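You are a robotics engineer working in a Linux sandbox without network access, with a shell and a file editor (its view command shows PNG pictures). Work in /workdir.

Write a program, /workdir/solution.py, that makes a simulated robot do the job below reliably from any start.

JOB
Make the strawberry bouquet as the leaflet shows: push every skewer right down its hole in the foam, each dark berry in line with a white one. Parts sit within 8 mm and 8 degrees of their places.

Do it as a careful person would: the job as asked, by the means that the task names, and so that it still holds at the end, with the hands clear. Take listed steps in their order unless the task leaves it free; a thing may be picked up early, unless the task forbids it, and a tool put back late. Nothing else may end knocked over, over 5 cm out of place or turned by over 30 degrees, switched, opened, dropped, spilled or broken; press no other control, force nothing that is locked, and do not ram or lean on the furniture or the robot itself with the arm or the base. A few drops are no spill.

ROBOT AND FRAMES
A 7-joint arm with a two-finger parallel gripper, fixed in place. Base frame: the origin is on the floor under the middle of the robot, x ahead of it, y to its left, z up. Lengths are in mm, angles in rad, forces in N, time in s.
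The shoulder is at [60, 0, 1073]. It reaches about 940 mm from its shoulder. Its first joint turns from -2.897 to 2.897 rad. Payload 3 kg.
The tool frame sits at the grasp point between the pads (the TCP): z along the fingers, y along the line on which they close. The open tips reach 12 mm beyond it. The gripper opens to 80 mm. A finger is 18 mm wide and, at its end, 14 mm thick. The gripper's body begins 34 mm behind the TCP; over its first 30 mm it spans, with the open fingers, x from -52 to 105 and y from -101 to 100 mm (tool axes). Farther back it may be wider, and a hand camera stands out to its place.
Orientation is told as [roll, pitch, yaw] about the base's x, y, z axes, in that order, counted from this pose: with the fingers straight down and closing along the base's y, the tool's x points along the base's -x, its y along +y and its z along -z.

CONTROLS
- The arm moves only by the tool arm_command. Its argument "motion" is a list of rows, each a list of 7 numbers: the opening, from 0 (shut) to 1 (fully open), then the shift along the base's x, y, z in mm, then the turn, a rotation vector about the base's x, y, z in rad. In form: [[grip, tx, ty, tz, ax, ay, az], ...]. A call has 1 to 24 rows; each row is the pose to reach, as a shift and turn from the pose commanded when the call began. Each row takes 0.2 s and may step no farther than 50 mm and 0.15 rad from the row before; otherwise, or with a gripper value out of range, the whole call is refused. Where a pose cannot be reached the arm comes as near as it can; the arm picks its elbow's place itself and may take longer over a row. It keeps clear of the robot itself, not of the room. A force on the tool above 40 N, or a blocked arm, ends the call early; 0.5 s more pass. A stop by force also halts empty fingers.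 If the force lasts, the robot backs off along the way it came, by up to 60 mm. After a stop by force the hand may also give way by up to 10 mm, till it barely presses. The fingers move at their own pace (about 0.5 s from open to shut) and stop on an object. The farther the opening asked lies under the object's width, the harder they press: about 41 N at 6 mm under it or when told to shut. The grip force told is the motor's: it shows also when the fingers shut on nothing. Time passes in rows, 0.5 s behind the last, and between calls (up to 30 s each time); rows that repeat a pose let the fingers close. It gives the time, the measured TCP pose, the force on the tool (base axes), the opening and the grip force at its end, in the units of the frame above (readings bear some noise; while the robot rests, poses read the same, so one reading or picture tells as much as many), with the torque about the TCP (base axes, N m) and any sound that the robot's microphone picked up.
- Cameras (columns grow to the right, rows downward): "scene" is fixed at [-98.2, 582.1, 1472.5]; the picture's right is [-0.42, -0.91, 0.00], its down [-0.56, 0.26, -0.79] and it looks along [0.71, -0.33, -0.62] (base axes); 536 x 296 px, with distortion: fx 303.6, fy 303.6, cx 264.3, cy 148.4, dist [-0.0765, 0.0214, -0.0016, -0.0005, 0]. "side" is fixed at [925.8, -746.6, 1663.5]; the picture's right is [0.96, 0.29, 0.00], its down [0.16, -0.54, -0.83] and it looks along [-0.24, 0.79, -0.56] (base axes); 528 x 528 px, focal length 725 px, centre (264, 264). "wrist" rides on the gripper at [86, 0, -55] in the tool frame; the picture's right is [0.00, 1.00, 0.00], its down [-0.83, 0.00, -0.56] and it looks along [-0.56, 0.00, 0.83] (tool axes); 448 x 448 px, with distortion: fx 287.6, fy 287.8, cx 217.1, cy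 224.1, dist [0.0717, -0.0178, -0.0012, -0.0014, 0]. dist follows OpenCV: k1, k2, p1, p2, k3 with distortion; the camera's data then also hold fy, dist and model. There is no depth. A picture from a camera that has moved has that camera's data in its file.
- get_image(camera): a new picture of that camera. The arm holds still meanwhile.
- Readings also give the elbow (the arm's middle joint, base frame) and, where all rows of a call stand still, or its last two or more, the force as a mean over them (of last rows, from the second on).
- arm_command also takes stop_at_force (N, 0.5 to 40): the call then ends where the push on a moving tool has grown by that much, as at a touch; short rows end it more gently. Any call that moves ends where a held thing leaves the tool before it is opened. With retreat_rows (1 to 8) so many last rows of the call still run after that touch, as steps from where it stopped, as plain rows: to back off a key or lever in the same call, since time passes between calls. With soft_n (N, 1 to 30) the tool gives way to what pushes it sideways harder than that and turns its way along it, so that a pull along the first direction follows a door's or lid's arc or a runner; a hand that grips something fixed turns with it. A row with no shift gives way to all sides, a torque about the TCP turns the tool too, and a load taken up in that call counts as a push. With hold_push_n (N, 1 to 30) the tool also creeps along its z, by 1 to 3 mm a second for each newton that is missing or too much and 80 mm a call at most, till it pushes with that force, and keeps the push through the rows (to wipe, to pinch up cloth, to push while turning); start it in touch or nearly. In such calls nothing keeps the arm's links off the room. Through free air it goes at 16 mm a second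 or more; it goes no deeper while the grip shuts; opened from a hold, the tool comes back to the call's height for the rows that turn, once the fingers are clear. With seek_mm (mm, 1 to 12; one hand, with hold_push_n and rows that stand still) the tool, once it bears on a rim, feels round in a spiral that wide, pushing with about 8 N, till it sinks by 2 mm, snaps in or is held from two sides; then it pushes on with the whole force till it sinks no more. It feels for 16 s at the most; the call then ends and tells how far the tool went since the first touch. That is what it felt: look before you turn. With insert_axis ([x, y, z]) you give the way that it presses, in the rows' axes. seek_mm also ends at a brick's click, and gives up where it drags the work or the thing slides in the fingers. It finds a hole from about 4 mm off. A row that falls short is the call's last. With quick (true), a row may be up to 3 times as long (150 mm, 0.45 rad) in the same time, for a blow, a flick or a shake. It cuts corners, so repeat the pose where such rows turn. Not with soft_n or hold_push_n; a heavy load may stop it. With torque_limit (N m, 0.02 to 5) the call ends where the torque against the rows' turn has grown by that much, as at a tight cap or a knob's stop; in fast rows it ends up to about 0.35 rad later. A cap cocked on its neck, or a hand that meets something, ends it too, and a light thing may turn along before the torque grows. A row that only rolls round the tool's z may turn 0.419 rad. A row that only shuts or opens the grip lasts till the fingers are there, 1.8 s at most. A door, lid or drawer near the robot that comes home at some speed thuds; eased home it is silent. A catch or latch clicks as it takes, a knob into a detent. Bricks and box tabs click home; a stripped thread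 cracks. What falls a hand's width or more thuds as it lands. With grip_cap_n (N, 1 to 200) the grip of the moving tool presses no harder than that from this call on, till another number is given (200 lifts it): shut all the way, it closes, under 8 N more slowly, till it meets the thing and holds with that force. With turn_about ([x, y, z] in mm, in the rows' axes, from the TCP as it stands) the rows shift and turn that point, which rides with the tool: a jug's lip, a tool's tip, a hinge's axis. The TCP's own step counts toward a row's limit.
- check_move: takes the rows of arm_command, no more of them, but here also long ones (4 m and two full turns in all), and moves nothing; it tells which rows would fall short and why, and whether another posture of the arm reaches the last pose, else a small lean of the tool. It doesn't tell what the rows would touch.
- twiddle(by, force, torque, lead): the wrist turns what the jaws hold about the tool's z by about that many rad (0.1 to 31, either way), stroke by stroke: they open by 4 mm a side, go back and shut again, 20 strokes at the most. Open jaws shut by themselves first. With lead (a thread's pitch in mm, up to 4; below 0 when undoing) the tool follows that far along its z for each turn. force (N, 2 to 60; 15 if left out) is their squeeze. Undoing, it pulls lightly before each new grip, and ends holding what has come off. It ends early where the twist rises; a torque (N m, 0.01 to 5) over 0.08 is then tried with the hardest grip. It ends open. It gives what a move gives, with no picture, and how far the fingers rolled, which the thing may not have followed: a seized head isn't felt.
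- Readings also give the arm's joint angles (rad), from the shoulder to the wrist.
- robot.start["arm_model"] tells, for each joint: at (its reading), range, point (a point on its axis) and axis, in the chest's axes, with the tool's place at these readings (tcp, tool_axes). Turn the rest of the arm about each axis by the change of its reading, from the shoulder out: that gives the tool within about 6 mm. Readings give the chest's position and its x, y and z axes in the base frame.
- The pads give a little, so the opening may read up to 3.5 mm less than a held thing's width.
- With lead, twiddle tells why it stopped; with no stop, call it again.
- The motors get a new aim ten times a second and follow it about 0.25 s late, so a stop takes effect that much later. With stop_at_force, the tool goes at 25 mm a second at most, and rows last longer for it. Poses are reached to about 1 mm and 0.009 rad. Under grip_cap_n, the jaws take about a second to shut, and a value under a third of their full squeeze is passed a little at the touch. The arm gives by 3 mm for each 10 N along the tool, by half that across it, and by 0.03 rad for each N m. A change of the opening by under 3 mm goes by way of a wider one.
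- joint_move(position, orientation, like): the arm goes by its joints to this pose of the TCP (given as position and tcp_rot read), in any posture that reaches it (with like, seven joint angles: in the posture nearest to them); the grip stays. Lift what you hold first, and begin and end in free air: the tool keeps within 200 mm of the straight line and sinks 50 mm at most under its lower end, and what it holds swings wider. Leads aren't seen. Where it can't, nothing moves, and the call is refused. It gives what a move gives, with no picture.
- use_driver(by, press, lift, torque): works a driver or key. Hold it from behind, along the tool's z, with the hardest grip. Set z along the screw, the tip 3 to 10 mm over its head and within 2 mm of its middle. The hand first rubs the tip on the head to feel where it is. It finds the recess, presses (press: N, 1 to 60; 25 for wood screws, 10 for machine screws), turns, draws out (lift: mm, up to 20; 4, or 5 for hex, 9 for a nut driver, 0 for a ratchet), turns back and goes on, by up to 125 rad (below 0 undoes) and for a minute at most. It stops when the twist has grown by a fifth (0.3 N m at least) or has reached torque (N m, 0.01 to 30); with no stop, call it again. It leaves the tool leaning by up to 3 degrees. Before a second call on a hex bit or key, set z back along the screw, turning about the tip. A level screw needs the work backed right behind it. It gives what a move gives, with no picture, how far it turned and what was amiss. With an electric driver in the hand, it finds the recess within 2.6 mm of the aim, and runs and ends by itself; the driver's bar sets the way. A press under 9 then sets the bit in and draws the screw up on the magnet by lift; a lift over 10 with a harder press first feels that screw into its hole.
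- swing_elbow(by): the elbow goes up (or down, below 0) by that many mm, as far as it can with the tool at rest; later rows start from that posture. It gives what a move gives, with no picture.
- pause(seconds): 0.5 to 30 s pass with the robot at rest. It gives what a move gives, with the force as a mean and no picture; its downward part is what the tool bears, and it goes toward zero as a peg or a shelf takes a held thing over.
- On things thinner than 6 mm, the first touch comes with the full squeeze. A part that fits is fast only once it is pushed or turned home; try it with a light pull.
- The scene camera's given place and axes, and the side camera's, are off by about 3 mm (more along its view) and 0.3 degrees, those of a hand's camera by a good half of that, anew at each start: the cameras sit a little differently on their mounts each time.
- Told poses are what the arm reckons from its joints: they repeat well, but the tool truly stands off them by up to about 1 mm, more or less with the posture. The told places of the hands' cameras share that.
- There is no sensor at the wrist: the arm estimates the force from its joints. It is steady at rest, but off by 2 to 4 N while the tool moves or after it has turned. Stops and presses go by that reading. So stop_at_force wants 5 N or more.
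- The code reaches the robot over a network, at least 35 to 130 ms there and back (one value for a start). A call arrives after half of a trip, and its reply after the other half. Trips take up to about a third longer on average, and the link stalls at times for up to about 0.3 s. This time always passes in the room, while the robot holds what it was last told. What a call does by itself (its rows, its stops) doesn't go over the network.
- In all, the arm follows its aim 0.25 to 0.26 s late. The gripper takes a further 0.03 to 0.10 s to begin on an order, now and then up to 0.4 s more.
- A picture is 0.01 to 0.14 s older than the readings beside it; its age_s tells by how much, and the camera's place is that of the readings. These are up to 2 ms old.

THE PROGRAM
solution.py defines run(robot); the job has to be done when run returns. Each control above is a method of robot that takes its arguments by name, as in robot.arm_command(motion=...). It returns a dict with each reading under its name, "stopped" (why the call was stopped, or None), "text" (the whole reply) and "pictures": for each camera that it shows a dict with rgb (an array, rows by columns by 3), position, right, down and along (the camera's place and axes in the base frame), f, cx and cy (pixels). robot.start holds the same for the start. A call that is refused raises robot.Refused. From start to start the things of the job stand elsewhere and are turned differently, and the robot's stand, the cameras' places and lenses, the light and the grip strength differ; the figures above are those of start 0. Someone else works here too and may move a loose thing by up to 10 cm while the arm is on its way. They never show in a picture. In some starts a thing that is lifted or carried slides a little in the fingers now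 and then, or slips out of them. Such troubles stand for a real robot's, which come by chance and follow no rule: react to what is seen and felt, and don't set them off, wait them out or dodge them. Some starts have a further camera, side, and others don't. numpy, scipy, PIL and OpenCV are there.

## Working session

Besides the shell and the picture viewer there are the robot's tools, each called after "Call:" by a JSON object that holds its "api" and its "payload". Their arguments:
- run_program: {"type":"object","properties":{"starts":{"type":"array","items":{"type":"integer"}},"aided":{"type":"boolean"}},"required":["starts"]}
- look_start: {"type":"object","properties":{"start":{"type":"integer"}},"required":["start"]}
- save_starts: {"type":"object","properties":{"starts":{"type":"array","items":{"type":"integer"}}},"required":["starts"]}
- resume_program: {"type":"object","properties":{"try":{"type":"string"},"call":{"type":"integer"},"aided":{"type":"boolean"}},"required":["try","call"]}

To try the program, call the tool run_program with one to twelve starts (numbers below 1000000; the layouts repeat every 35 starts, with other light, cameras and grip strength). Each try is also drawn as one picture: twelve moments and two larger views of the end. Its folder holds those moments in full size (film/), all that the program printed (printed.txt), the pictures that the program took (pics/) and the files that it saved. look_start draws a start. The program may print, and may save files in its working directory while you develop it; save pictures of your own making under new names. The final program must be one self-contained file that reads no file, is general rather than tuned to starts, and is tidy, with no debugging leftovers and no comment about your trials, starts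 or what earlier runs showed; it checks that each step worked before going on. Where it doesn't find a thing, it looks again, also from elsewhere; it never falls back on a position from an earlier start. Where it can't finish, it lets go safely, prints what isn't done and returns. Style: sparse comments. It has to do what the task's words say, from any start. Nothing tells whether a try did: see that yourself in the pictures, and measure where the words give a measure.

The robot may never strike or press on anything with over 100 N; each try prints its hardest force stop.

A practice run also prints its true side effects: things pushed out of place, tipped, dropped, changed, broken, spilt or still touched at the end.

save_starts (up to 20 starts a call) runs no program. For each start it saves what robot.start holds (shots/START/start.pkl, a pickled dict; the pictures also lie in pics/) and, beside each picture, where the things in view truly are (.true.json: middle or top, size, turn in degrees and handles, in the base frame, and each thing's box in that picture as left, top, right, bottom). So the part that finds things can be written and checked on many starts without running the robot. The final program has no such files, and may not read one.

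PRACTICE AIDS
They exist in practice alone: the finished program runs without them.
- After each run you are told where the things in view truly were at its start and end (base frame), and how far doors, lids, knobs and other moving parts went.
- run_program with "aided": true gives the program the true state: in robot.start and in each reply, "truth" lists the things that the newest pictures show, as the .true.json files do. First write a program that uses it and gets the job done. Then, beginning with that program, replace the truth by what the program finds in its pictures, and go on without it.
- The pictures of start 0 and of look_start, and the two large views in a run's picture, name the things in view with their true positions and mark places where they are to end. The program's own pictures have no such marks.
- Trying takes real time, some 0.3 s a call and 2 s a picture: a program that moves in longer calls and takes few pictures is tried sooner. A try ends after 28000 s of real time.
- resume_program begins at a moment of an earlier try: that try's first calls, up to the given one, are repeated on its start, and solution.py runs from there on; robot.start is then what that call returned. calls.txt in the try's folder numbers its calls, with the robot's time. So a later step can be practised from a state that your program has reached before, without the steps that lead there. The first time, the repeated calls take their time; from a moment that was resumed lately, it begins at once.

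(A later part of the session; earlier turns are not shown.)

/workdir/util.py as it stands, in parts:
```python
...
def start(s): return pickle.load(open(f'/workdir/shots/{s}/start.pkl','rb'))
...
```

Call:
{"api": "run_program", "payload": {"starts": [10501,43192,101504,175005,272201,349972,420009,525013,630050,735016,840019,980020]}}

```text
start 10501: the program ran to its end; ended at 481 s after 324 calls; force stops 0; side effects: none; picture: runs/016_start10501/film.png
truly, at the start (base frame, mm): weighted tin planter pot middle [637.0, 301.0, 799.0], turned -32.0 degrees; heart pick middle [769.0, 42.0, 857.0], turned -50.0 degrees; pearl berry pop middle [424.0, 495.0, 837.0], turned -52.0 degrees; pearl berry pop middle [517.0, 377.0, 837.0], turned -52.0 degrees; pearl berry pop middle [727.0, 154.0, 837.0], turned -50.0 degrees; pearl berry pop middle [824.0, 40.0, 837.0], turned -50.0 degrees; pink berry pop middle [361.0, 446.0, 819.0], turned -52.0 degrees; dark berry pop middle [714.0, 46.0, 819.0], turned -50.0 degrees; pink berry pop middle [408.0, 387.0, 819.0], turned -52.0 degrees; dark berry pop middle [666.0, 103.0, 819.0], turned -50.0 degrees; pink berry pop middle [454.0, 328.0, 819.0], turned -52.0 degrees; dark berry pop middle [470.0, 436.0, 819.0], turned -52.0 degrees; pink berry pop middle [763.0, -12.0, 819.0], turned -50.0 degrees; dark berry pop middle [776.0, 97.0, 819.0], turned -50.0 degrees; drying stand middle [440.0, 412.0, 753.0], turned -52.0 degrees
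truly, at the end (base frame, mm): weighted tin planter pot middle [638.0, 301.0, 799.0], turned -32.0 degrees; heart pick middle [640.0, 301.0, 933.0], turned -32.0 degrees; pearl berry pop middle [678.0, 311.0, 909.0], turned -82.0 degrees; pearl berry pop middle [629.0, 341.0, 909.0], turned -68.0 degrees; pearl berry pop middle [598.0, 292.0, 909.0], turned -114.0 degrees; pearl berry pop middle [647.0, 261.0, 909.0], turned 39.0 degrees; pink berry pop middle [694.0, 267.0, 886.0], turned -9.0 degrees; dark berry pop middle [702.0, 317.0, 886.0], turned -87.0 degrees; pink berry pop middle [582.0, 336.0, 886.0], turned -141.0 degrees; dark berry pop middle [574.0, 286.0, 886.0], turned 87.0 degrees; pink berry pop middle [604.0, 245.0, 886.0], turned -98.0 degrees; dark berry pop middle [623.0, 365.0, 886.0], turned -28.0 degrees; pink berry pop middle [672.0, 357.0, 886.0], turned -140.0 degrees; dark berry pop middle [653.0, 238.0, 886.0], turned 30.0 degrees
truly, parts that move: pink treat box lid flap turns from 90 (shut) to 0 (open) degrees: 0 at the start, 0 to 0 on the way, 0 at the end
The bouquet is finished.

start 43192: the program ran to its end; ended at 464 s after 325 calls; force stops 0; side effects: none; picture: runs/016_start43192/film.png
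truly, at the start (base frame, mm): weighted tin planter pot middle [628.0, 317.0, 799.0], turned -71.0 degrees; heart pick middle [815.0, 58.0, 857.0], turned -55.0 degrees; pearl berry pop middle [368.0, 559.0, 837.0], turned -18.0 degrees; pearl berry pop middle [511.0, 513.0, 837.0], turned -18.0 degrees; pearl berry pop middle [784.0, 174.0, 837.0], turned -55.0 degrees; pearl berry pop middle [869.0, 51.0, 837.0], turned -55.0 degrees; pink berry pop middle [344.0, 483.0, 819.0], turned -18.0 degrees; dark berry pop middle [760.0, 67.0, 819.0], turned -55.0 degrees; pink berry pop middle [415.0, 460.0, 819.0], turned -18.0 degrees; dark berry pop middle [718.0, 129.0, 819.0], turned -55.0 degrees; pink berry pop middle [486.0, 437.0, 819.0], turned -18.0 degrees; dark berry pop middle [439.0, 536.0, 819.0], turned -18.0 degrees; pink berry pop middle [803.0, 5.0, 819.0], turned -55.0 degrees; dark berry pop middle [826.0, 112.0, 819.0], turned -55.0 degrees
truly, at the end (base frame, mm): weighted tin planter pot middle [628.0, 318.0, 799.0], turned -71.0 degrees; heart pick middle [629.0, 320.0, 933.0], turned -72.0 degrees; pearl berry pop middle [665.0, 300.0, 909.0], turned -83.0 degrees; pearl berry pop middle [647.0, 354.0, 909.0], turned -60.0 degrees; pearl berry pop middle [609.0, 281.0, 909.0], turned -12.0 degrees; pearl berry pop middle [591.0, 336.0, 909.0], turned -52.0 degrees; pink berry pop middle [566.0, 296.0, 886.0], turned -140.0 degrees; dark berry pop middle [600.0, 259.0, 886.0], turned -56.0 degrees; pink berry pop middle [649.0, 255.0, 886.0], turned -9.0 degrees; dark berry pop middle [569.0, 346.0, 886.0], turned 29.0 degrees; pink berry pop middle [607.0, 380.0, 886.0], turned -39.0 degrees; dark berry pop middle [657.0, 376.0, 886.0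], turned -79.0 degrees; pink berry pop middle [690.0, 339.0, 886.0], turned -51.0 degrees; dark berry pop middle [687.0, 289.0, 886.0], turned -143.0 degrees
truly, parts that move: pink treat box lid flap turns from 90 (shut) to 0 (open) degrees: 0 at the start, 0 to 0 on the way, 0 at the end
The bouquet is finished.

start 101504: the program ran to its end; ended at 478 s after 326 calls; force stops 0; side effects: none; picture: runs/016_start101504/film.png
truly, at the start (base frame, mm): weighted tin planter pot middle [663.0, 295.0, 799.0], turned -40.0 degrees; heart pick middle [861.0, 121.0, 857.0], turned -53.0 degrees; pearl berry pop middle [449.0, 580.0, 837.0], turned -27.0 degrees; pearl berry pop middle [583.0, 513.0, 837.0], turned -27.0 degrees; pearl berry pop middle [824.0, 235.0, 837.0], turned -53.0 degrees; pearl berry pop middle [915.0, 116.0, 837.0], turned -53.0 degrees; pink berry pop middle [413.0, 509.0, 819.0], turned -27.0 degrees; dark berry pop middle [806.0, 127.0, 819.0], turned -53.0 degrees; pink berry pop middle [480.0, 475.0, 819.0], turned -27.0 degrees; dark berry pop middle [761.0, 186.0, 819.0], turned -53.0 degrees; pink berry pop middle [547.0, 442.0, 819.0], turned -27.0 degrees; dark berry pop middle [516.0, 547.0, 819.0], turned -27.0 degrees; pink berry pop middle [852.0, 67.0, 819.0], turned -53.0 degrees; dark berry pop middle [870.0, 175.0, 819.0], turned -53.0 degrees
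truly, at the end (base frame, mm): weighted tin planter pot middle [664.0, 295.0, 799.0], turned -40.0 degrees; heart pick middle [666.0, 293.0, 933.0], turned -40.0 degrees; pearl berry pop middle [661.0, 336.0, 909.0], turned -49.0 degrees; pearl berry pop middle [623.0, 291.0, 909.0], turned -48.0 degrees; pearl berry pop middle [705.0, 298.0, 909.0], turned -86.0 degrees; pearl berry pop middle [667.0, 254.0, 909.0], turned -19.0 degrees; pink berry pop middle [714.0, 253.0, 886.0], turned -18.0 degrees; dark berry pop middle [599.0, 289.0, 886.0], turned 50.0 degrees; pink berry pop middle [614.0, 337.0, 886.0], turned 13.0 degrees; dark berry pop middle [729.0, 300.0, 887.0], turned -129.0 degrees; pink berry pop middle [622.0, 244.0, 886.0], turned -49.0 degrees; dark berry pop middle [659.0, 360.0, 886.0], turned 2.0 degrees; pink berry pop middle [706.0, 345.0, 886.0], turned -141.0 degrees; dark berry pop middle [670.0, 230.0, 886.0], turned 21.0 degrees
truly, parts that move: light switch rocker turns from -7 (shut) to 7 (open) degrees: 7 at the start, 7 to 7 on the way, 7 at the end; pink treat box lid flap turns from 90 (shut) to 0 (open) degrees: 0 at the start, 0 to 0 on the way, 0 at the end
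The bouquet is finished.

start 175005: the program ran to its end; ended at 483 s after 327 calls; force stops 0; side effects: none; picture: runs/016_start175005/film.png
truly, at the start (base frame, mm): weighted tin planter pot middle [599.0, 293.0, 799.0], turned -47.0 degrees; heart pick middle [863.0, 87.0, 857.0], turned -51.0 degrees; pearl berry pop middle [403.0, 480.0, 837.0], turned -43.0 degrees; pearl berry pop middle [512.0, 377.0, 837.0], turned -43.0 degrees; pearl berry pop middle [822.0, 200.0, 837.0], turned -51.0 degrees; pearl berry pop middle [918.0, 84.0, 837.0], turned -51.0 degrees; pink berry pop middle [348.0, 422.0, 819.0], turned -43.0 degrees; dark berry pop middle [808.0, 91.0, 819.0], turned -51.0 degrees; pink berry pop middle [403.0, 371.0, 819.0], turned -43.0 degrees; dark berry pop middle [761.0, 149.0, 819.0], turned -51.0 degrees; pink berry pop middle [457.0, 319.0, 819.0], turned -43.0 degrees; dark berry pop middle [457.0, 429.0, 819.0], turned -43.0 degrees; pink berry pop middle [856.0, 33.0, 819.0], turned -51.0 degrees; dark berry pop middle [870.0, 142.0, 819.0], turned -51.0 degrees; drying stand middle [430.0, 400.0, 753.0], turned -43.0 degrees
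truly, at the end (base frame, mm): weighted tin planter pot middle [599.0, 293.0, 799.0], turned -47.0 degrees; heart pick middle [601.0, 292.0, 933.0], turned -46.0 degrees; pearl berry pop middle [640.0, 292.0, 909.0], turned -79.0 degrees; pearl berry pop middle [600.0, 334.0, 909.0], turned -41.0 degrees; pearl berry pop middle [558.0, 294.0, 909.0], turned -48.0 degrees; pearl berry pop middle [598.0, 252.0, 909.0], turned 4.0 degrees; pink berry pop middle [554.0, 341.0, 886.0], turned -3.0 degrees; dark berry pop middle [664.0, 291.0, 886.0], turned -137.0 degrees; pink berry pop middle [644.0, 246.0, 886.0], turned 16.0 degrees; dark berry pop middle [533.0, 295.0, 886.0], turned 83.0 degrees; pink berry pop middle [552.0, 248.0, 886.0], turned 168.0 degrees; dark berry pop middle [601.0, 359.0, 886.0], turned -44.0 degrees; pink berry pop middle [646.0, 339.0, 886.0], turned -118.0 degrees; dark berry pop middle [597.0, 228.0, 886.0], turned 6.0 degrees
truly, parts that move: pink treat box lid flap turns from 90 (shut) to 0 (open) degrees: 0 at the start, 0 to 0 on the way, 0 at the end
The bouquet is finished.

start 272201: the program ran to its end; ended at 467 s after 326 calls; force stops 0; side effects: none; picture: runs/016_start272201/film.png
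truly, at the start (base frame, mm): weighted tin planter pot middle [635.0, 284.0, 799.0], turned -82.0 degrees; heart pick middle [817.0, 17.0, 857.0], turned -71.0 degrees; pearl berry pop middle [381.0, 476.0, 837.0], turned -32.0 degrees; pearl berry pop middle [508.0, 397.0, 837.0], turned -32.0 degrees; pearl berry pop middle [819.0, 136.0, 837.0], turned -71.0 degrees; pearl berry pop middle [867.0, -6.0, 837.0], turned -71.0 degrees; pink berry pop middle [339.0, 408.0, 819.0], turned -32.0 degrees; dark berry pop middle [767.0, 40.0, 819.0], turned -71.0 degrees; pink berry pop middle [402.0, 368.0, 819.0], turned -32.0 degrees; dark berry pop middle [743.0, 111.0, 819.0], turned -71.0 degrees; pink berry pop middle [466.0, 329.0, 819.0], turned -32.0 degrees; dark berry pop middle [444.0, 436.0, 819.0], turned -32.0 degrees; pink berry pop middle [791.0, -31.0, 819.0], turned -71.0 degrees; dark berry pop middle [843.0, 65.0, 819.0], turned -71.0 degrees; drying stand middle [424.0, 403.0, 753.0], turned -32.0 degrees
truly, at the end (base frame, mm): weighted tin planter pot middle [635.0, 284.0, 799.0], turned -82.0 degrees; heart pick middle [636.0, 285.0, 933.0], turned -82.0 degrees; pearl berry pop middle [610.0, 252.0, 909.0], turned -41.0 degrees; pearl berry pop middle [667.0, 259.0, 909.0], turned -94.0 degrees; pearl berry pop middle [660.0, 317.0, 909.0], turned -90.0 degrees; pearl berry pop middle [602.0, 309.0, 909.0], turned -85.0 degrees; pink berry pop middle [626.0, 349.0, 886.0], turned -83.0 degrees; dark berry pop middle [687.0, 245.0, 886.0], turned -143.0 degrees; pink berry pop middle [644.0, 219.0, 886.0], turned -28.0 degrees; dark berry pop middle [595.0, 232.0, 886.0], turned -76.0 degrees; pink berry pop middle [570.0, 276.0, 886.0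], turned -129.0 degrees; dark berry pop middle [584.0, 325.0, 887.0], turned 27.0 degrees; pink berry pop middle [700.0, 293.0, 886.0], turned -59.0 degrees; dark berry pop middle [675.0, 336.0, 886.0], turned 0.0 degrees
truly, parts that move: pink treat box lid flap turns from 90 (shut) to 0 (open) degrees: 0 at the start, 0 to 0 on the way, 0 at the end
The bouquet is finished.

start 349972: the program ran to its end; ended at 470 s after 336 calls; force stops 0; side effects: none; picture: runs/016_start349972/film.png
truly, at the start (base frame, mm): weighted tin planter pot middle [677.0, 299.0, 799.0], turned -15.0 degrees; heart pick middle [757.0, 9.0, 857.0], turned -45.0 degrees; pearl berry pop middle [446.0, 531.0, 837.0], turned -62.0 degrees; pearl berry pop middle [516.0, 398.0, 837.0], turned -62.0 degrees; pearl berry pop middle [706.0, 117.0, 837.0], turned -45.0 degrees; pearl berry pop middle [812.0, 11.0, 837.0], turned -45.0 degrees; pink berry pop middle [376.0, 494.0, 819.0], turned -62.0 degrees; dark berry pop middle [702.0, 8.0, 819.0], turned -45.0 degrees; pink berry pop middle [410.0, 427.0, 819.0], turned -62.0 degrees; dark berry pop middle [649.0, 61.0, 819.0], turned -45.0 degrees; pink berry pop middle [445.0, 361.0, 819.0], turned -62.0 degrees; dark berry pop middle [481.0, 465.0, 819.0], turned -62.0 degrees; pink berry pop middle [755.0, -45.0, 819.0], turned -45.0 degrees; dark berry pop middle [759.0, 64.0, 819.0], turned -45.0 degrees; drying stand middle [446.0, 446.0, 753.0], turned -62.0 degrees
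truly, at the end (base frame, mm): weighted tin planter pot middle [678.0, 300.0, 799.0], turned -15.0 degrees; heart pick middle [680.0, 301.0, 933.0], turned -15.0 degrees; pearl berry pop middle [699.0, 265.0, 909.0], turned -92.0 degrees; pearl berry pop middle [658.0, 336.0, 909.0], turned -75.0 degrees; pearl berry pop middle [643.0, 279.0, 909.0], turned -85.0 degrees; pearl berry pop middle [713.0, 321.0, 909.0], turned -26.0 degrees; pink berry pop middle [661.0, 236.0, 886.0], turned -106.0 degrees; dark berry pop middle [735.0, 333.0, 886.0], turned -120.0 degrees; pink berry pop middle [615.0, 317.0, 886.0], turned -132.0 degrees; dark berry pop middle [711.0, 243.0, 886.0], turned -151.0 degrees; pink berry pop middle [695.0, 363.0, 886.0], turned -164.0 degrees; dark berry pop middle [646.0, 357.0, 886.0], turned -29.0 degrees; pink berry pop middle [742.0, 283.0, 886.0], turned -115.0 degrees; dark berry pop middle [621.0, 267.0, 886.0], turned 121.0 degrees
truly, parts that move: pink treat box lid flap turns from 90 (shut) to 0 (open) degrees: 0 at the start, 0 to 0 on the way, 0 at the end
The bouquet is finished.

start 420009: the program ran to its end; ended at 517 s after 346 calls; force stops 0; side effects: none; picture: runs/016_start420009/film.png
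truly, at the start (base frame, mm): weighted tin planter pot middle [646.0, 265.0, 799.0], turned -32.0 degrees; heart pick middle [802.0, 33.0, 857.0], turned -75.0 degrees; pearl berry pop middle [444.0, 579.0, 837.0], turned -79.0 degrees; pearl berry pop middle [472.0, 431.0, 837.0], turned -79.0 degrees; pearl berry pop middle [811.0, 152.0, 837.0], turned -75.0 degrees; pearl berry pop middle [851.0, 8.0, 837.0], turned -75.0 degrees; pink berry pop middle [366.0, 564.0, 819.0], turned -79.0 degrees; dark berry pop middle [754.0, 59.0, 819.0], turned -75.0 degrees; pink berry pop middle [379.0, 490.0, 819.0], turned -79.0 degrees; dark berry pop middle [734.0, 131.0, 819.0], turned -75.0 degrees; pink berry pop middle [393.0, 417.0, 819.0], turned -79.0 degrees; dark berry pop middle [458.0, 505.0, 819.0], turned -79.0 degrees; pink berry pop middle [774.0, -13.0, 819.0], turned -75.0 degrees; dark berry pop middle [831.0, 80.0, 819.0], turned -75.0 degrees
truly, at the end (base frame, mm): weighted tin planter pot middle [646.0, 265.0, 799.0], turned -32.0 degrees; heart pick middle [649.0, 266.0, 933.0], turned -32.0 degrees; pearl berry pop middle [606.0, 255.0, 909.0], turned 177.0 degrees; pearl berry pop middle [637.0, 305.0, 909.0], turned -97.0 degrees; pearl berry pop middle [686.0, 274.0, 909.0], turned -63.0 degrees; pearl berry pop middle [655.0, 224.0, 909.0], turned -60.0 degrees; pink berry pop middle [702.0, 230.0, 886.0], turned -33.0 degrees; dark berry pop middle [710.0, 280.0, 886.0], turned -125.0 degrees; pink berry pop middle [590.0, 299.0, 886.0], turned -150.0 degrees; dark berry pop middle [661.0, 201.0, 886.0], turned -51.0 degrees; pink berry pop middle [611.0, 209.0, 886.0], turned -110.0 degrees; dark berry pop middle [631.0, 328.0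, 886.0], turned -64.0 degrees; pink berry pop middle [681.0, 320.0, 886.0], turned -137.0 degrees; dark berry pop middle [582.0, 250.0, 886.0], turned 69.0 degrees
truly, parts that move: pink treat box lid flap turns from 90 (shut) to 0 (open) degrees: 0 at the start, 0 to 0 on the way, 0 at the end; light switch rocker turns from -7 (shut) to 7 (open) degrees: 7 at the start, 7 to 7 on the way, 7 at the end
The bouquet is finished.

start 525013: the program ran to its end; ended at 479 s after 282 calls; force stops 0; side effects: bq white on the floor; picture: runs/016_start525013/film.png
truly, at the start (base frame, mm): weighted tin planter pot middle [663.0, 317.0, 799.0], turned -27.0 degrees; heart pick middle [854.0, 45.0, 857.0], turned -36.0 degrees; pearl berry pop middle [409.0, 537.0, 837.0], turned -54.0 degrees; pearl berry pop middle [498.0, 416.0, 837.0], turned -54.0 degrees; pearl berry pop middle [787.0, 145.0, 837.0], turned -36.0 degrees; pearl berry pop middle [907.0, 56.0, 837.0], turned -36.0 degrees; pink berry pop middle [345.0, 490.0, 819.0], turned -54.0 degrees; dark berry pop middle [799.0, 36.0, 819.0], turned -36.0 degrees; pink berry pop middle [389.0, 430.0, 819.0], turned -54.0 degrees; dark berry pop middle [739.0, 81.0, 819.0], turned -36.0 degrees; pink berry pop middle [433.0, 369.0, 819.0], turned -54.0 degrees; dark berry pop middle [454.0, 477.0, 819.0], turned -54.0 degrees; pink berry pop middle [860.0, -9.0, 819.0], turned -36.0 degrees; dark berry pop middle [847.0, 100.0, 819.0], turned -36.0 degrees
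truly, at the end (base frame, mm): weighted tin planter pot middle [663.0, 317.0, 799.0], turned -27.0 degrees; heart pick middle [666.0, 318.0, 933.0], turned -26.0 degrees; pearl berry pop middle [651.0, 356.0, 909.0], turned -86.0 degrees; pearl berry pop middle [702.0, 330.0, 909.0], turned -87.0 degrees; pearl berry pop middle [310.0, -80.0, 11.0], turned -25.0 degrees; pearl berry pop middle [676.0, 278.0, 909.0], turned 5.0 degrees; pink berry pop middle [345.0, 490.0, 819.0], turned -54.0 degrees; dark berry pop middle [799.0, 36.0, 819.0], turned -36.0 degrees; pink berry pop middle [389.0, 430.0, 819.0], turned -54.0 degrees; dark berry pop middle [739.0, 81.0, 819.0], turned -36.0 degrees; pink berry pop middle [433.0, 369.0, 819.0], turned -54.0 degrees; dark berry pop middle [454.0, 477.0, 819.0], turned -54.0 degrees; pink berry pop middle [860.0, -9.0, 819.0], turned -36.0 degrees; dark berry pop middle [847.0, 100.0, 819.0], turned -36.0 degrees
truly, parts that move: pink treat box lid flap turns from 90 (shut) to 0 (open) degrees: 0 at the start, 0 to 0 on the way, 0 at the end
Setback: the white skewer left the fingers.
Setback: no white skewer is to be seen in the stands.
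Setback: no white skewer is to be seen in the stands.
Setback: no white skewer is to be seen in the stands.
Setback: no white skewer is to be seen in the stands.
Setback: no white skewer is to be seen in the stands.
Not done: 1 white, 4 pink, 4 dark not in the foam.

start 630050: the program ran to its end; ended at 478 s after 337 calls; force stops 0; side effects: none; picture: runs/016_start630050/film.png
truly, at the start (base frame, mm): weighted tin planter pot middle [642.0, 339.0, 799.0], turned -46.0 degrees; heart pick middle [834.0, 29.0, 857.0], turned -49.0 degrees; pearl berry pop middle [317.0, 487.0, 837.0], turned -41.0 degrees; pearl berry pop middle [431.0, 389.0, 837.0], turned -41.0 degrees; pearl berry pop middle [789.0, 140.0, 837.0], turned -49.0 degrees; pearl berry pop middle [888.0, 27.0, 837.0], turned -49.0 degrees; pink berry pop middle [265.0, 426.0, 819.0], turned -41.0 degrees; dark berry pop middle [778.0, 31.0, 819.0], turned -49.0 degrees; pink berry pop middle [322.0, 377.0, 819.0], turned -41.0 degrees; dark berry pop middle [729.0, 88.0, 819.0], turned -49.0 degrees; pink berry pop middle [379.0, 328.0, 819.0], turned -41.0 degrees; dark berry pop middle [374.0, 438.0, 819.0], turned -41.0 degrees; pink berry pop middle [828.0, -25.0, 819.0], turned -49.0 degrees; dark berry pop middle [839.0, 84.0, 819.0], turned -49.0 degrees; drying stand middle [349.0, 408.0, 753.0], turned -41.0 degrees
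truly, at the end (base frame, mm): weighted tin planter pot middle [642.0, 339.0, 799.0], turned -46.0 degrees; heart pick middle [640.0, 340.0, 933.0], turned -46.0 degrees; pearl berry pop middle [642.0, 380.0, 909.0], turned -74.0 degrees; pearl berry pop middle [683.0, 338.0, 909.0], turned -77.0 degrees; pearl berry pop middle [601.0, 339.0, 909.0], turned -37.0 degrees; pearl berry pop middle [641.0, 297.0, 909.0], turned -17.0 degrees; pink berry pop middle [595.0, 293.0, 886.0], turned -114.0 degrees; dark berry pop middle [708.0, 338.0, 886.0], turned -99.0 degrees; pink berry pop middle [688.0, 291.0, 886.0], turned -18.0 degrees; dark berry pop middle [641.0, 273.0, 886.0], turned 14.0 degrees; pink berry pop middle [596.0, 386.0, 886.0], turned -13.0 degrees; dark berry pop middle [576.0, 339.0, 886.0], turned 51.0 degrees; pink berry pop middle [689.0, 384.0, 886.0], turned -150.0 degrees; dark berry pop middle [643.0, 404.0, 886.0], turned 15.0 degrees
truly, parts that move: pink treat box lid flap turns from 90 (shut) to 0 (open) degrees: 0 at the start, 0 to 0 on the way, 0 at the end; light switch rocker turns from -7 (shut) to 7 (open) degrees: 7 at the start, 7 to 7 on the way, 7 at the end
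The bouquet is finished.

start 735016: the program ran to its end; ended at 461 s after 319 calls; force stops 0; side effects: none; picture: runs/016_start735016/film.png
truly, at the start (base frame, mm): weighted tin planter pot middle [606.0, 302.0, 799.0], turned -27.0 degrees; heart pick middle [706.0, 26.0, 857.0], turned -40.0 degrees; pearl berry pop middle [395.0, 580.0, 837.0], turned -27.0 degrees; pearl berry pop middle [529.0, 513.0, 837.0], turned -27.0 degrees; pearl berry pop middle [645.0, 129.0, 837.0], turned -40.0 degrees; pearl berry pop middle [760.0, 33.0, 837.0], turned -40.0 degrees; pink berry pop middle [359.0, 509.0, 819.0], turned -27.0 degrees; dark berry pop middle [651.0, 19.0, 819.0], turned -40.0 degrees; pink berry pop middle [426.0, 475.0, 819.0], turned -27.0 degrees; dark berry pop middle [594.0, 68.0, 819.0], turned -40.0 degrees; pink berry pop middle [493.0, 441.0, 819.0], turned -27.0 degrees; dark berry pop middle [462.0, 547.0, 819.0], turned -27.0 degrees; pink berry pop middle [709.0, -29.0, 819.0], turned -40.0 degrees; dark berry pop middle [703.0, 81.0, 819.0], turned -40.0 degrees
truly, at the end (base frame, mm): weighted tin planter pot middle [607.0, 303.0, 799.0], turned -28.0 degrees; heart pick middle [609.0, 304.0, 933.0], turned -28.0 degrees; pearl berry pop middle [619.0, 263.0, 909.0], turned -66.0 degrees; pearl berry pop middle [646.0, 315.0, 909.0], turned -49.0 degrees; pearl berry pop middle [595.0, 342.0, 909.0], turned -16.0 degrees; pearl berry pop middle [567.0, 290.0, 909.0], turned -88.0 degrees; pink berry pop middle [548.0, 333.0, 886.0], turned -118.0 degrees; dark berry pop middle [626.0, 240.0, 886.0], turned 16.0 degrees; pink berry pop middle [636.0, 361.0, 886.0], turned -65.0 degrees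; dark berry pop middle [544.0, 282.0, 886.0], turned 127.0 degrees; pink berry pop middle [665.0, 272.0, 886.0], turned 53.0 degrees; dark berry pop middle [669.0, 323.0, 886.0], turned -106.0 degrees; pink berry pop middle [577.0, 244.0, 886.0], turned -45.0 degrees; dark berry pop middle [587.0, 365.0, 886.0], turned 25.0 degrees
truly, parts that move: pink treat box lid flap turns from 90 (shut) to 0 (open) degrees: 0 at the start, 0 to 0 on the way, 0 at the end
The bouquet is finished.

start 840019: the program ran to its end; ended at 471 s after 331 calls; force stops 0; side effects: none; picture: runs/016_start840019/film.png
truly, at the start (base frame, mm): weighted tin planter pot middle [613.0, 290.0, 799.0], turned -37.0 degrees; heart pick middle [715.0, 11.0, 857.0], turned -53.0 degrees; pearl berry pop middle [448.0, 579.0, 837.0], turned -75.0 degrees; pearl berry pop middle [487.0, 434.0, 837.0], turned -75.0 degrees; pearl berry pop middle [680.0, 125.0, 837.0], turned -53.0 degrees; pearl berry pop middle [769.0, 5.0, 837.0], turned -53.0 degrees; pink berry pop middle [371.0, 557.0, 819.0], turned -75.0 degrees; dark berry pop middle [660.0, 17.0, 819.0], turned -53.0 degrees; pink berry pop middle [391.0, 485.0, 819.0], turned -75.0 degrees; dark berry pop middle [616.0, 78.0, 819.0], turned -53.0 degrees; pink berry pop middle [411.0, 413.0, 819.0], turned -75.0 degrees; dark berry pop middle [468.0, 506.0, 819.0], turned -75.0 degrees; pink berry pop middle [705.0, -43.0, 819.0], turned -53.0 degrees; dark berry pop middle [724.0, 65.0, 819.0], turned -53.0 degrees; drying stand middle [430.0, 496.0, 753.0], turned -75.0 degrees
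truly, at the end (base frame, mm): weighted tin planter pot middle [614.0, 291.0, 799.0], turned -36.0 degrees; heart pick middle [612.0, 293.0, 933.0], turned -36.0 degrees; pearl berry pop middle [654.0, 298.0, 909.0], turned -105.0 degrees; pearl berry pop middle [619.0, 250.0, 909.0], turned -107.0 degrees; pearl berry pop middle [607.0, 331.0, 909.0], turned -52.0 degrees; pearl berry pop middle [573.0, 284.0, 909.0], turned -29.0 degrees; pink berry pop middle [653.0, 343.0, 886.0], turned -164.0 degrees; dark berry pop middle [623.0, 226.0, 886.0], turned -11.0 degrees; pink berry pop middle [667.0, 252.0, 886.0], turned -13.0 degrees; dark berry pop middle [549.0, 281.0, 886.0], turned 119.0 degrees; pink berry pop middle [561.0, 329.0, 886.0], turned -40.0 degrees; dark berry pop middle [678.0, 301.0, 886.0], turned -125.0 degrees; pink berry pop middle [575.0, 238.0, 886.0], turned -45.0 degrees; dark berry pop middle [604.0, 356.0, 886.0], turned 7.0 degrees
truly, parts that move: pink treat box lid flap turns from 90 (shut) to 0 (open) degrees: 0 at the start, 0 to 0 on the way, 0 at the end
The bouquet is finished.

start 980020: the program ran to its end; ended at 502 s after 339 calls; force stops 0; side effects: none; picture: runs/016_start980020/film.png
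truly, at the start (base frame, mm): weighted tin planter pot middle [650.0, 327.0, 799.0], turned -51.0 degrees; heart pick middle [803.0, 34.0, 857.0], turned -14.0 degrees; pearl berry pop middle [429.0, 637.0, 837.0], turned -38.0 degrees; pearl berry pop middle [547.0, 545.0, 837.0], turned -38.0 degrees; pearl berry pop middle [704.0, 100.0, 837.0], turned -14.0 degrees; pearl berry pop middle [849.0, 63.0, 837.0], turned -14.0 degrees; pink berry pop middle [380.0, 574.0, 819.0], turned -38.0 degrees; dark berry pop middle [757.0, 4.0, 819.0], turned -14.0 degrees; pink berry pop middle [439.0, 528.0, 819.0], turned -38.0 degrees; dark berry pop middle [684.0, 23.0, 819.0], turned -14.0 degrees; pink berry pop middle [498.0, 482.0, 819.0], turned -38.0 degrees; dark berry pop middle [488.0, 591.0, 819.0], turned -38.0 degrees; pink berry pop middle [829.0, -14.0, 819.0], turned -14.0 degrees; dark berry pop middle [776.0, 82.0, 819.0], turned -14.0 degrees; drying stand middle [464.0, 560.0, 753.0], turned -38.0 degrees
truly, at the end (base frame, mm): weighted tin planter pot middle [650.0, 327.0, 799.0], turned -51.0 degrees; heart pick middle [653.0, 326.0, 933.0], turned -51.0 degrees; pearl berry pop middle [610.0, 332.0, 909.0], turned -83.0 degrees; pearl berry pop middle [655.0, 368.0, 909.0], turned -63.0 degrees; pearl berry pop middle [646.0, 286.0, 909.0], turned 50.0 degrees; pearl berry pop middle [691.0, 322.0, 909.0], turned -12.0 degrees; pink berry pop middle [599.0, 286.0, 886.0], turned -146.0 degrees; dark berry pop middle [585.0, 334.0, 886.0], turned 104.0 degrees; pink berry pop middle [609.0, 378.0, 886.0], turned 16.0 degrees; dark berry pop middle [657.0, 392.0, 886.0], turned 1.0 degrees; pink berry pop middle [701.0, 368.0, 886.0],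 turned -127.0 degrees; dark berry pop middle [716.0, 320.0, 886.0], turned -102.0 degrees; pink berry pop middle [692.0, 276.0, 886.0], turned 87.0 degrees; dark berry pop middle [644.0, 262.0, 886.0], turned 29.0 degrees
truly, parts that move: light switch rocker turns from -7 (shut) to 7 (open) degrees: 7 at the start, 7 to 7 on the way, 7 at the end; pink treat box lid flap turns from 90 (shut) to 0 (open) degrees: 0 at the start, 0 to 0 on the way, 0 at the end
The bouquet is finished.
```

```bash
cd /workdir && sed -n 85,135p runs/016_start525013/calls.txt | cut -c1-200 | tr '\n' ';'; echo; ls runs/016_start525013/pics | wc -l; ls runs/016_start525013/pics | head -100 | tr '\n' ' '
```

```text
85 121.4 s arm_command;86 121.5 s get_image;87 124.1 s arm_command;88 125.7 s arm_command;89 127.7 s arm_command;90 127.8 s get_image;91 131.2 s arm_command;92 131.3 s get_image;93 133.8 s arm_command;94 133.8 s get_image;95 135.7 s arm_command;96 137.6 s arm_command;97 137.7 s get_image;98 139.7 s arm_command;99 139.8 s get_image;100 143.1 s arm_command;101 144.3 s arm_command;102 145.8 s arm_command;103 148.2 s arm_command;104 148.3 s get_image;105 151.8 s arm_command;106 151.9 s get_image;107 155.3 s arm_command;108 155.4 s get_image;109 158.8 s arm_command;110 158.9 s get_image;111 164.1 s arm_command;112 166.0 s joint_move;113 166.1 s get_image;114 170.1 s arm_command;115 170.2 s get_image;116 176.0 s arm_command;117 178.6 s arm_command;118 178.6 s get_image;119 182.3 s arm_command;120 183.8 s joint_move;121 183.8 s get_image;122 189.5 s arm_command;123 191.1 s arm_command;124 192.5 s joint_move;125 192.6 s get_image;126 196.3 s arm_command;127 196.4 s get_image;128 198.5 s arm_command;129 198.6 s get_image;130 201.8 s arm_command;131 201.9 s get_image;132 205.8 s arm_command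;133 205.8 s get_image;134 207.5 s arm_command;135 207.6 s get_image;
232
000_scene.json 000_scene.png 000_side.json 000_side.png 000_wrist.json 000_wrist.png 002_wrist.json 002_wrist.png 004_wrist.json 004_wrist.png 007_wrist.json 007_wrist.png 011_wrist.json 011_wrist.png 014_wrist.json 014_wrist.png 018_wrist.json 018_wrist.png 021_wrist.json 021_wrist.png 023_wrist.json 023_wrist.png 026_wrist.json 026_wrist.png 030_wrist.json 030_wrist.png 033_wrist.json 033_wrist.png 035_wrist.json 035_wrist.png 038_wrist.json 038_wrist.png 041_wrist.json 041_wrist.png 044_wrist.json 044_wrist.png 046_wrist.json 046_wrist.png 049_wrist.json 049_wrist.png 051_wrist.json 051_wrist.png 053_wrist.json 053_wrist.png 056_wrist.json 056_wrist.png 061_wrist.json 061_wrist.png 063_wrist.json 063_wrist.png 065_wrist.json 065_wrist.png 069_wrist.json 069_wrist.png 071_wrist.json 071_wrist.png 074_wrist.json 074_wrist.png 076_wrist.json 076_wrist.png 078_wrist.json 078_wrist.png 081_wrist.json 081_wrist.png 086_wrist.json 086_wrist.png 088_wrist.json 088_wrist.png 090_wrist.json 090_wrist.png 094_wrist.json 094_wrist.png 096_wrist.json 096_wrist.png 099_wrist.json 099_wrist.png 101_wrist.json 101_wrist.png 103_wrist.json 103_wrist.png 106_wrist.json 106_wrist.png 110_wrist.json 110_wrist.png 113_wrist.json 113_wrist.png 115_wrist.json 115_wrist.png 118_wrist.json 118_wrist.png 121_wrist.json 121_wrist.png 127_wrist.json 127_wrist.png 129_wrist.json 129_wrist.png 131_wrist.json 131_wrist.png 134_wrist.json 134_wrist.png 
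```

View /workdir/runs/016_start525013/film.png

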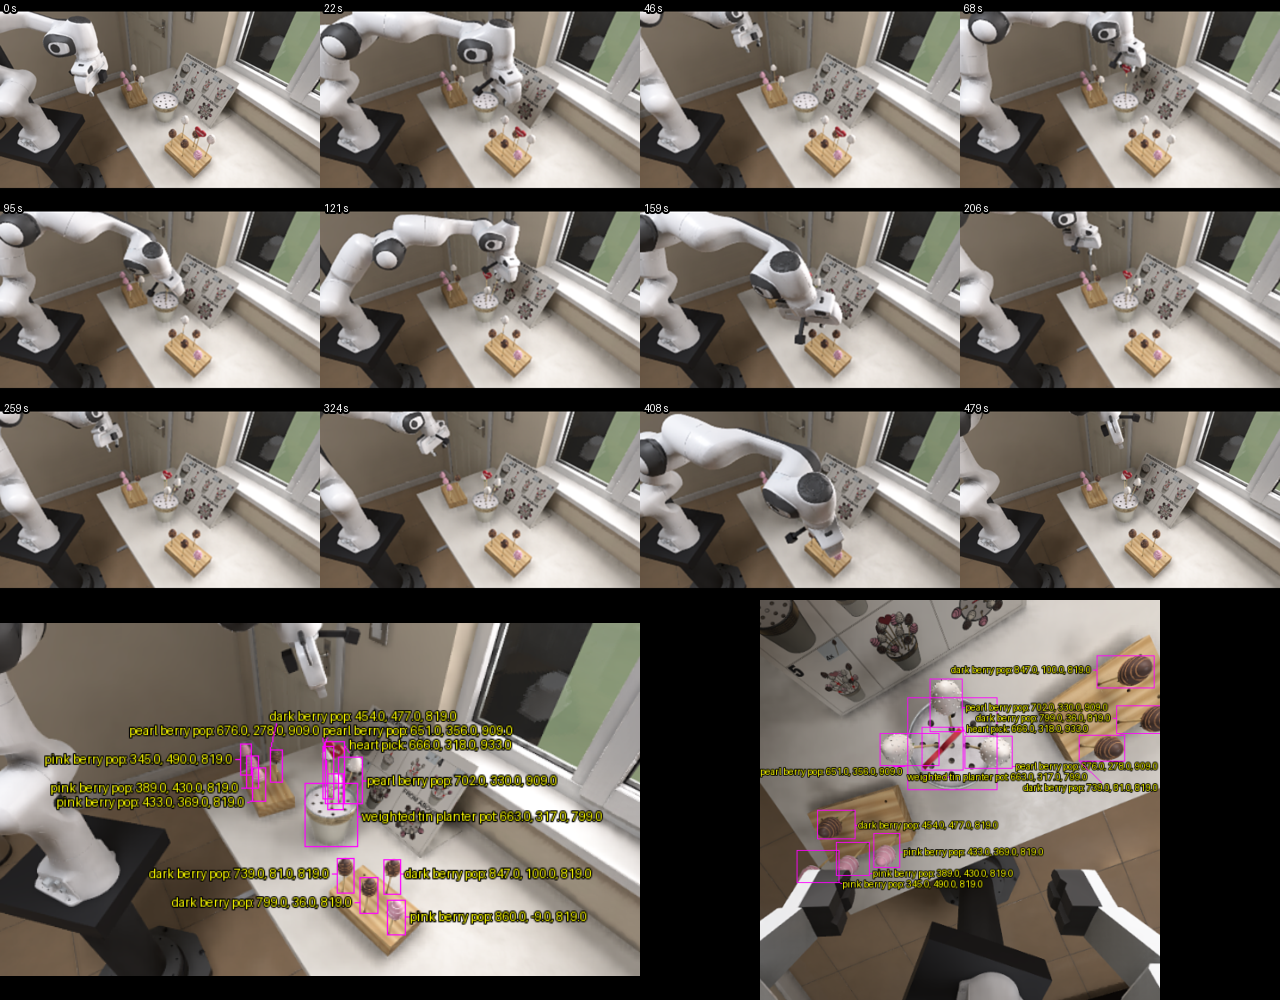

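```bash
cd /workdir && sed -n 60,90p runs/016_start525013/calls.txt | tr '\n' ';'; python3 - <<'E'
import json,glob
from PIL import Image, ImageDraw
d='runs/016_start525013/pics/'
ns=['065','069','071','074','076','078','081','086','088','090','094','096','099','101','103','106']
im=Image.new('RGB',(4*300,4*300))
for k,n in enumerate(ns):
    j=json.load(open(d+n+'_wrist.json')); 
    print(n,j.get('position'),j.get('t'))
    a=Image.open(d+n+'_wrist.png').convert('RGB').resize((300,300)); ImageDraw.Draw(a).text((3,3),n,fill='yellow')
    im.paste(a,(k%4*300,k//4*300))
im.save('m_525013.png')
E
```

```text
60 91.4 s arm_command;61 91.4 s get_image;62 92.6 s arm_command;63 92.7 s get_image;64 94.6 s arm_command;65 94.7 s get_image;66 97.3 s arm_command;67 98.9 s arm_command;68 100.9 s arm_command;69 101.0 s get_image;70 104.2 s arm_command;71 104.2 s get_image;72 105.8 s arm_command;73 105.9 s get_image;74 107.7 s arm_command;75 109.5 s arm_command;76 109.6 s get_image;77 111.5 s arm_command;78 111.6 s get_image;79 114.0 s arm_command;80 114.1 s get_image;81 117.9 s arm_command;82 118.0 s get_image;83 119.4 s arm_command;84 119.5 s get_image;85 121.4 s arm_command;86 121.5 s get_image;87 124.1 s arm_command;88 125.7 s arm_command;89 127.7 s arm_command;90 127.8 s get_image;065 [810.1, 32.4, 990.7] None
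069 [811.6, 31.5, 934.5] None
071 [812.2, 31.5, 990.6] None
074 [595.6, 202.9, 1159.1] None
076 [635.6, 173.7, 1047.1] None
078 [627.9, 166.6, 1043.7] None
081 [626.8, 169.6, 1027.8] None
086 [627.7, 166.5, 1042.8] None
088 [401.2, 319.8, 1146.3] None
090 [476.7, 325.7, 1007.5] None
094 [474.2, 325.9, 951.5] None
096 [474.3, 325.8, 1007.4] None
099 [569.4, 234.5, 1162.4] None
101 [681.7, 263.3, 1120.5] None
103 [674.0, 280.1, 1095.5] None
106 [668.8, 278.8, 1079.5] None
```

View /workdir/m_525013.png

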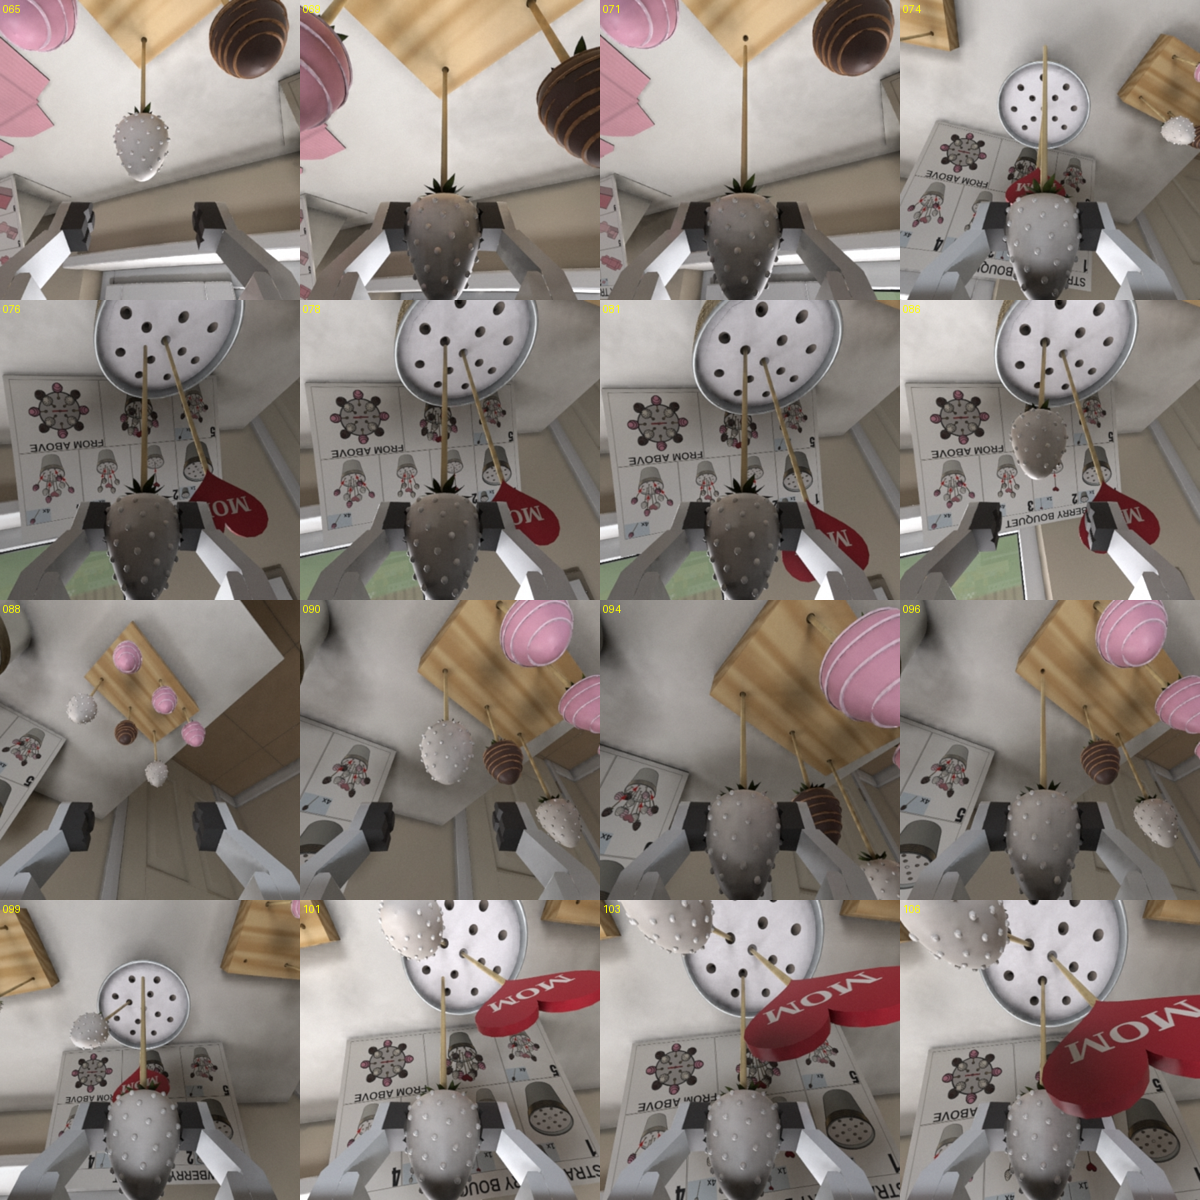

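```bash
cd /workdir && python3 - <<'E'
import json,glob
from PIL import Image, ImageDraw
d='runs/016_start525013/pics/'
calls=[l.split() for l in open('runs/016_start525013/calls.txt') if 'get_image' in l]
alln=sorted(f.split('/')[-1][:3] for f in glob.glob(d+'*_wrist.png'))[1:]
m=dict(zip(alln,calls))
ns=['110','113','115','118','121','127','129','131']
im=Image.new('RGB',(4*336,2*336))
for k,n in enumerate(ns):
    j=json.load(open(d+n+'_wrist.json')); 
    print(n,j.get('position'),m[n])
    a=Image.open(d+n+'_wrist.png').convert('RGB').resize((336,336)); ImageDraw.Draw(a).text((3,3),n,fill='yellow')
    im.paste(a,(k%4*336,k//4*336))
im.save('m_525013b.png')
print([(n,m[n][0],m[n][1]) for n in alln[14:48]], len(alln), len(calls))
E
```

```text
110 [673.3, 279.9, 1095.7] ['90', '127.8', 's', 'get_image']
113 [710.3, -5.1, 1147.2] ['92', '131.3', 's', 'get_image']
115 [725.6, 87.7, 1023.3] ['94', '133.8', 's', 'get_image']
118 [725.8, 86.3, 967.4] ['97', '137.7', 's', 'get_image']
121 [725.8, 85.2, 1023.3] ['99', '139.8', 's', 'get_image']
127 [696.3, 55.7, 1152.3] ['104', '148.3', 's', 'get_image']
129 [342.8, 353.2, 1151.6] ['106', '151.9', 's', 'get_image']
131 [488.7, 248.8, 1099.6] ['108', '155.4', 's', 'get_image']
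[('044', '34', '57.4'), ('046', '36', '61.5'), ('049', '38', '63.2'), ('051', '40', '64.8'), ('053', '42', '66.4'), ('056', '44', '68.4'), ('061', '48', '74.7'), ('063', '50', '77.4'), ('065', '52', '79.2'), ('069', '55', '82.8'), ('071', '57', '84.9'), ('074', '59', '88.6'), ('076', '61', '91.4'), ('078', '63', '92.7'), ('081', '65', '94.7'), ('086', '69', '101.0'), ('088', '71', '104.2'), ('090', '73', '105.9'), ('094', '76', '109.6'), ('096', '78', '111.6'), ('099', '80', '114.1'), ('101', '82', '118.0'), ('103', '84', '119.5'), ('106', '86', '121.5'), ('110', '90', '127.8'), ('113', '92', '131.3'), ('115', '94', '133.8'), ('118', '97', '137.7'), ('121', '99', '139.8'), ('127', '104', '148.3'), ('129', '106', '151.9'), ('131', '108', '155.4'), ('134', '110', '158.9'), ('137', '113', '166.1')] 113 113
```

View /workdir/m_525013b.png

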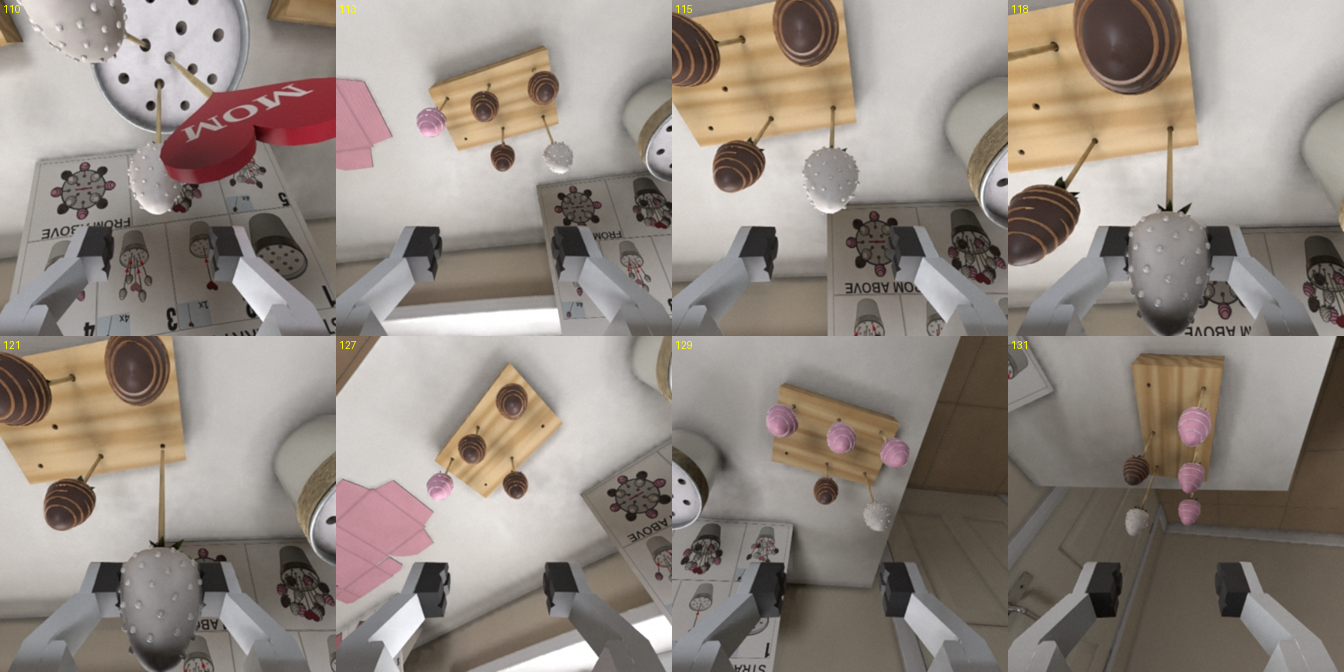

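```bash
cd /workdir && cp solution.py final_v1.py && cp -r src src_bak3 && cat > solution.py <<'E'
def run(robot):
    print(robot.start["text"][:1500])
    for k in range(3):
        o = robot.get_image(camera="scene")
        print(o.get("t"), [(t["name"], t["centre"], t.get("tilt")) for t in o["truth"] if "pearl" in t["name"]])
        robot.pause(seconds=0.5)
E
```

```text
(no output)
```

Call:
{"api": "resume_program", "payload": {"try": "016_start525013", "call": 100, "aided": true}}

```text
start 525013: the program ran to its end; ended at 147 s after 6 calls; force stops 0; side effects: bq white on the floor; picture: runs/017_start525013/film.png
truly, at the start (base frame, mm): weighted tin planter pot middle [663.0, 317.0, 799.0], turned -27.0 degrees; heart pick middle [854.0, 45.0, 857.0], turned -36.0 degrees; pearl berry pop middle [409.0, 537.0, 837.0], turned -54.0 degrees; pearl berry pop middle [498.0, 416.0, 837.0], turned -54.0 degrees; pearl berry pop middle [787.0, 145.0, 837.0], turned -36.0 degrees; pearl berry pop middle [907.0, 56.0, 837.0], turned -36.0 degrees; pink berry pop middle [345.0, 490.0, 819.0], turned -54.0 degrees; dark berry pop middle [799.0, 36.0, 819.0], turned -36.0 degrees; pink berry pop middle [389.0, 430.0, 819.0], turned -54.0 degrees; dark berry pop middle [739.0, 81.0, 819.0], turned -36.0 degrees; pink berry pop middle [433.0, 369.0, 819.0], turned -54.0 degrees; dark berry pop middle [454.0, 477.0, 819.0], turned -54.0 degrees; pink berry pop middle [860.0, -9.0, 819.0], turned -36.0 degrees; dark berry pop middle [847.0, 100.0, 819.0], turned -36.0 degrees
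truly, at the end (base frame, mm): weighted tin planter pot middle [663.0, 317.0, 799.0], turned -27.0 degrees; heart pick middle [666.0, 318.0, 933.0], turned -26.0 degrees; pearl berry pop middle [409.0, 537.0, 837.0], turned -54.0 degrees; pearl berry pop middle [702.0, 330.0, 909.0], turned -87.0 degrees; pearl berry pop middle [310.0, -80.0, 11.0], turned -25.0 degrees; pearl berry pop middle [676.0, 278.0, 909.0], turned 5.0 degrees; pink berry pop middle [345.0, 490.0, 819.0], turned -54.0 degrees; dark berry pop middle [799.0, 36.0, 819.0], turned -36.0 degrees; pink berry pop middle [389.0, 430.0, 819.0], turned -54.0 degrees; dark berry pop middle [739.0, 81.0, 819.0], turned -36.0 degrees; pink berry pop middle [433.0, 369.0, 819.0], turned -54.0 degrees; dark berry pop middle [454.0, 477.0, 819.0], turned -54.0 degrees; pink berry pop middle [860.0, -9.0, 819.0], turned -36.0 degrees; dark berry pop middle [847.0, 100.0, 819.0], turned -36.0 degrees
truly, parts that move: pink treat box lid flap turns from 90 (shut) to 0 (open) degrees: 0 at the start, 0 to 0 on the way, 0 at the end
t: 143.1
position: [622.7, 296.8, 1269.2]
tcp_rot: [0.013, -0.026, -0.002]
wrist_force: [0.8, 0.3, -0.7]
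moment: [-0.31, -0.13, -0.07]
gripper_width: 4.3
finger_force: 0.0
joint angles: [0.546, 0.286, -0.079, 1.185, 0.021, 1.642, 0.475]
elbow: [207.0, 82.1, 1353.0]
joints allow a turn about the tool's z of: [1.571, -4.189]
chest position: [0.2, 0.1, 1072.9]
chest axes: [[1.0, 0.0001, -0.0003], [-0.0001, 1.0, -0.0001], [0.0003, 0.0001, 1.0]]
heard: thud, thud
stopped in row 13: the held thing left the tool; the commanded pose is now the measured one
None [('pearl berry pop', [409.0, 537.0, 837.0], 0), ('pearl berry pop', [702.0, 330.0, 909.0], 15), ('pearl berry pop', [222.0, 9.0, 74.0], 133), ('pearl berry pop', [676.0, 278.0, 909.0], 15)]
None [('pearl berry pop', [409.0, 537.0, 837.0], 0), ('pearl berry pop', [702.0, 330.0, 909.0], 15), ('pearl berry pop', [295.0, -68.0, 11.0], 84), ('pearl berry pop', [676.0, 278.0, 909.0], 15)]
None [('pearl berry pop', [409.0, 537.0, 837.0], 0), ('pearl berry pop', [702.0, 330.0, 909.0], 15), ('pearl berry pop', [310.0, -80.0, 11.0], 84), ('pearl berry pop', [676.0, 278.0, 909.0], 15)]
```

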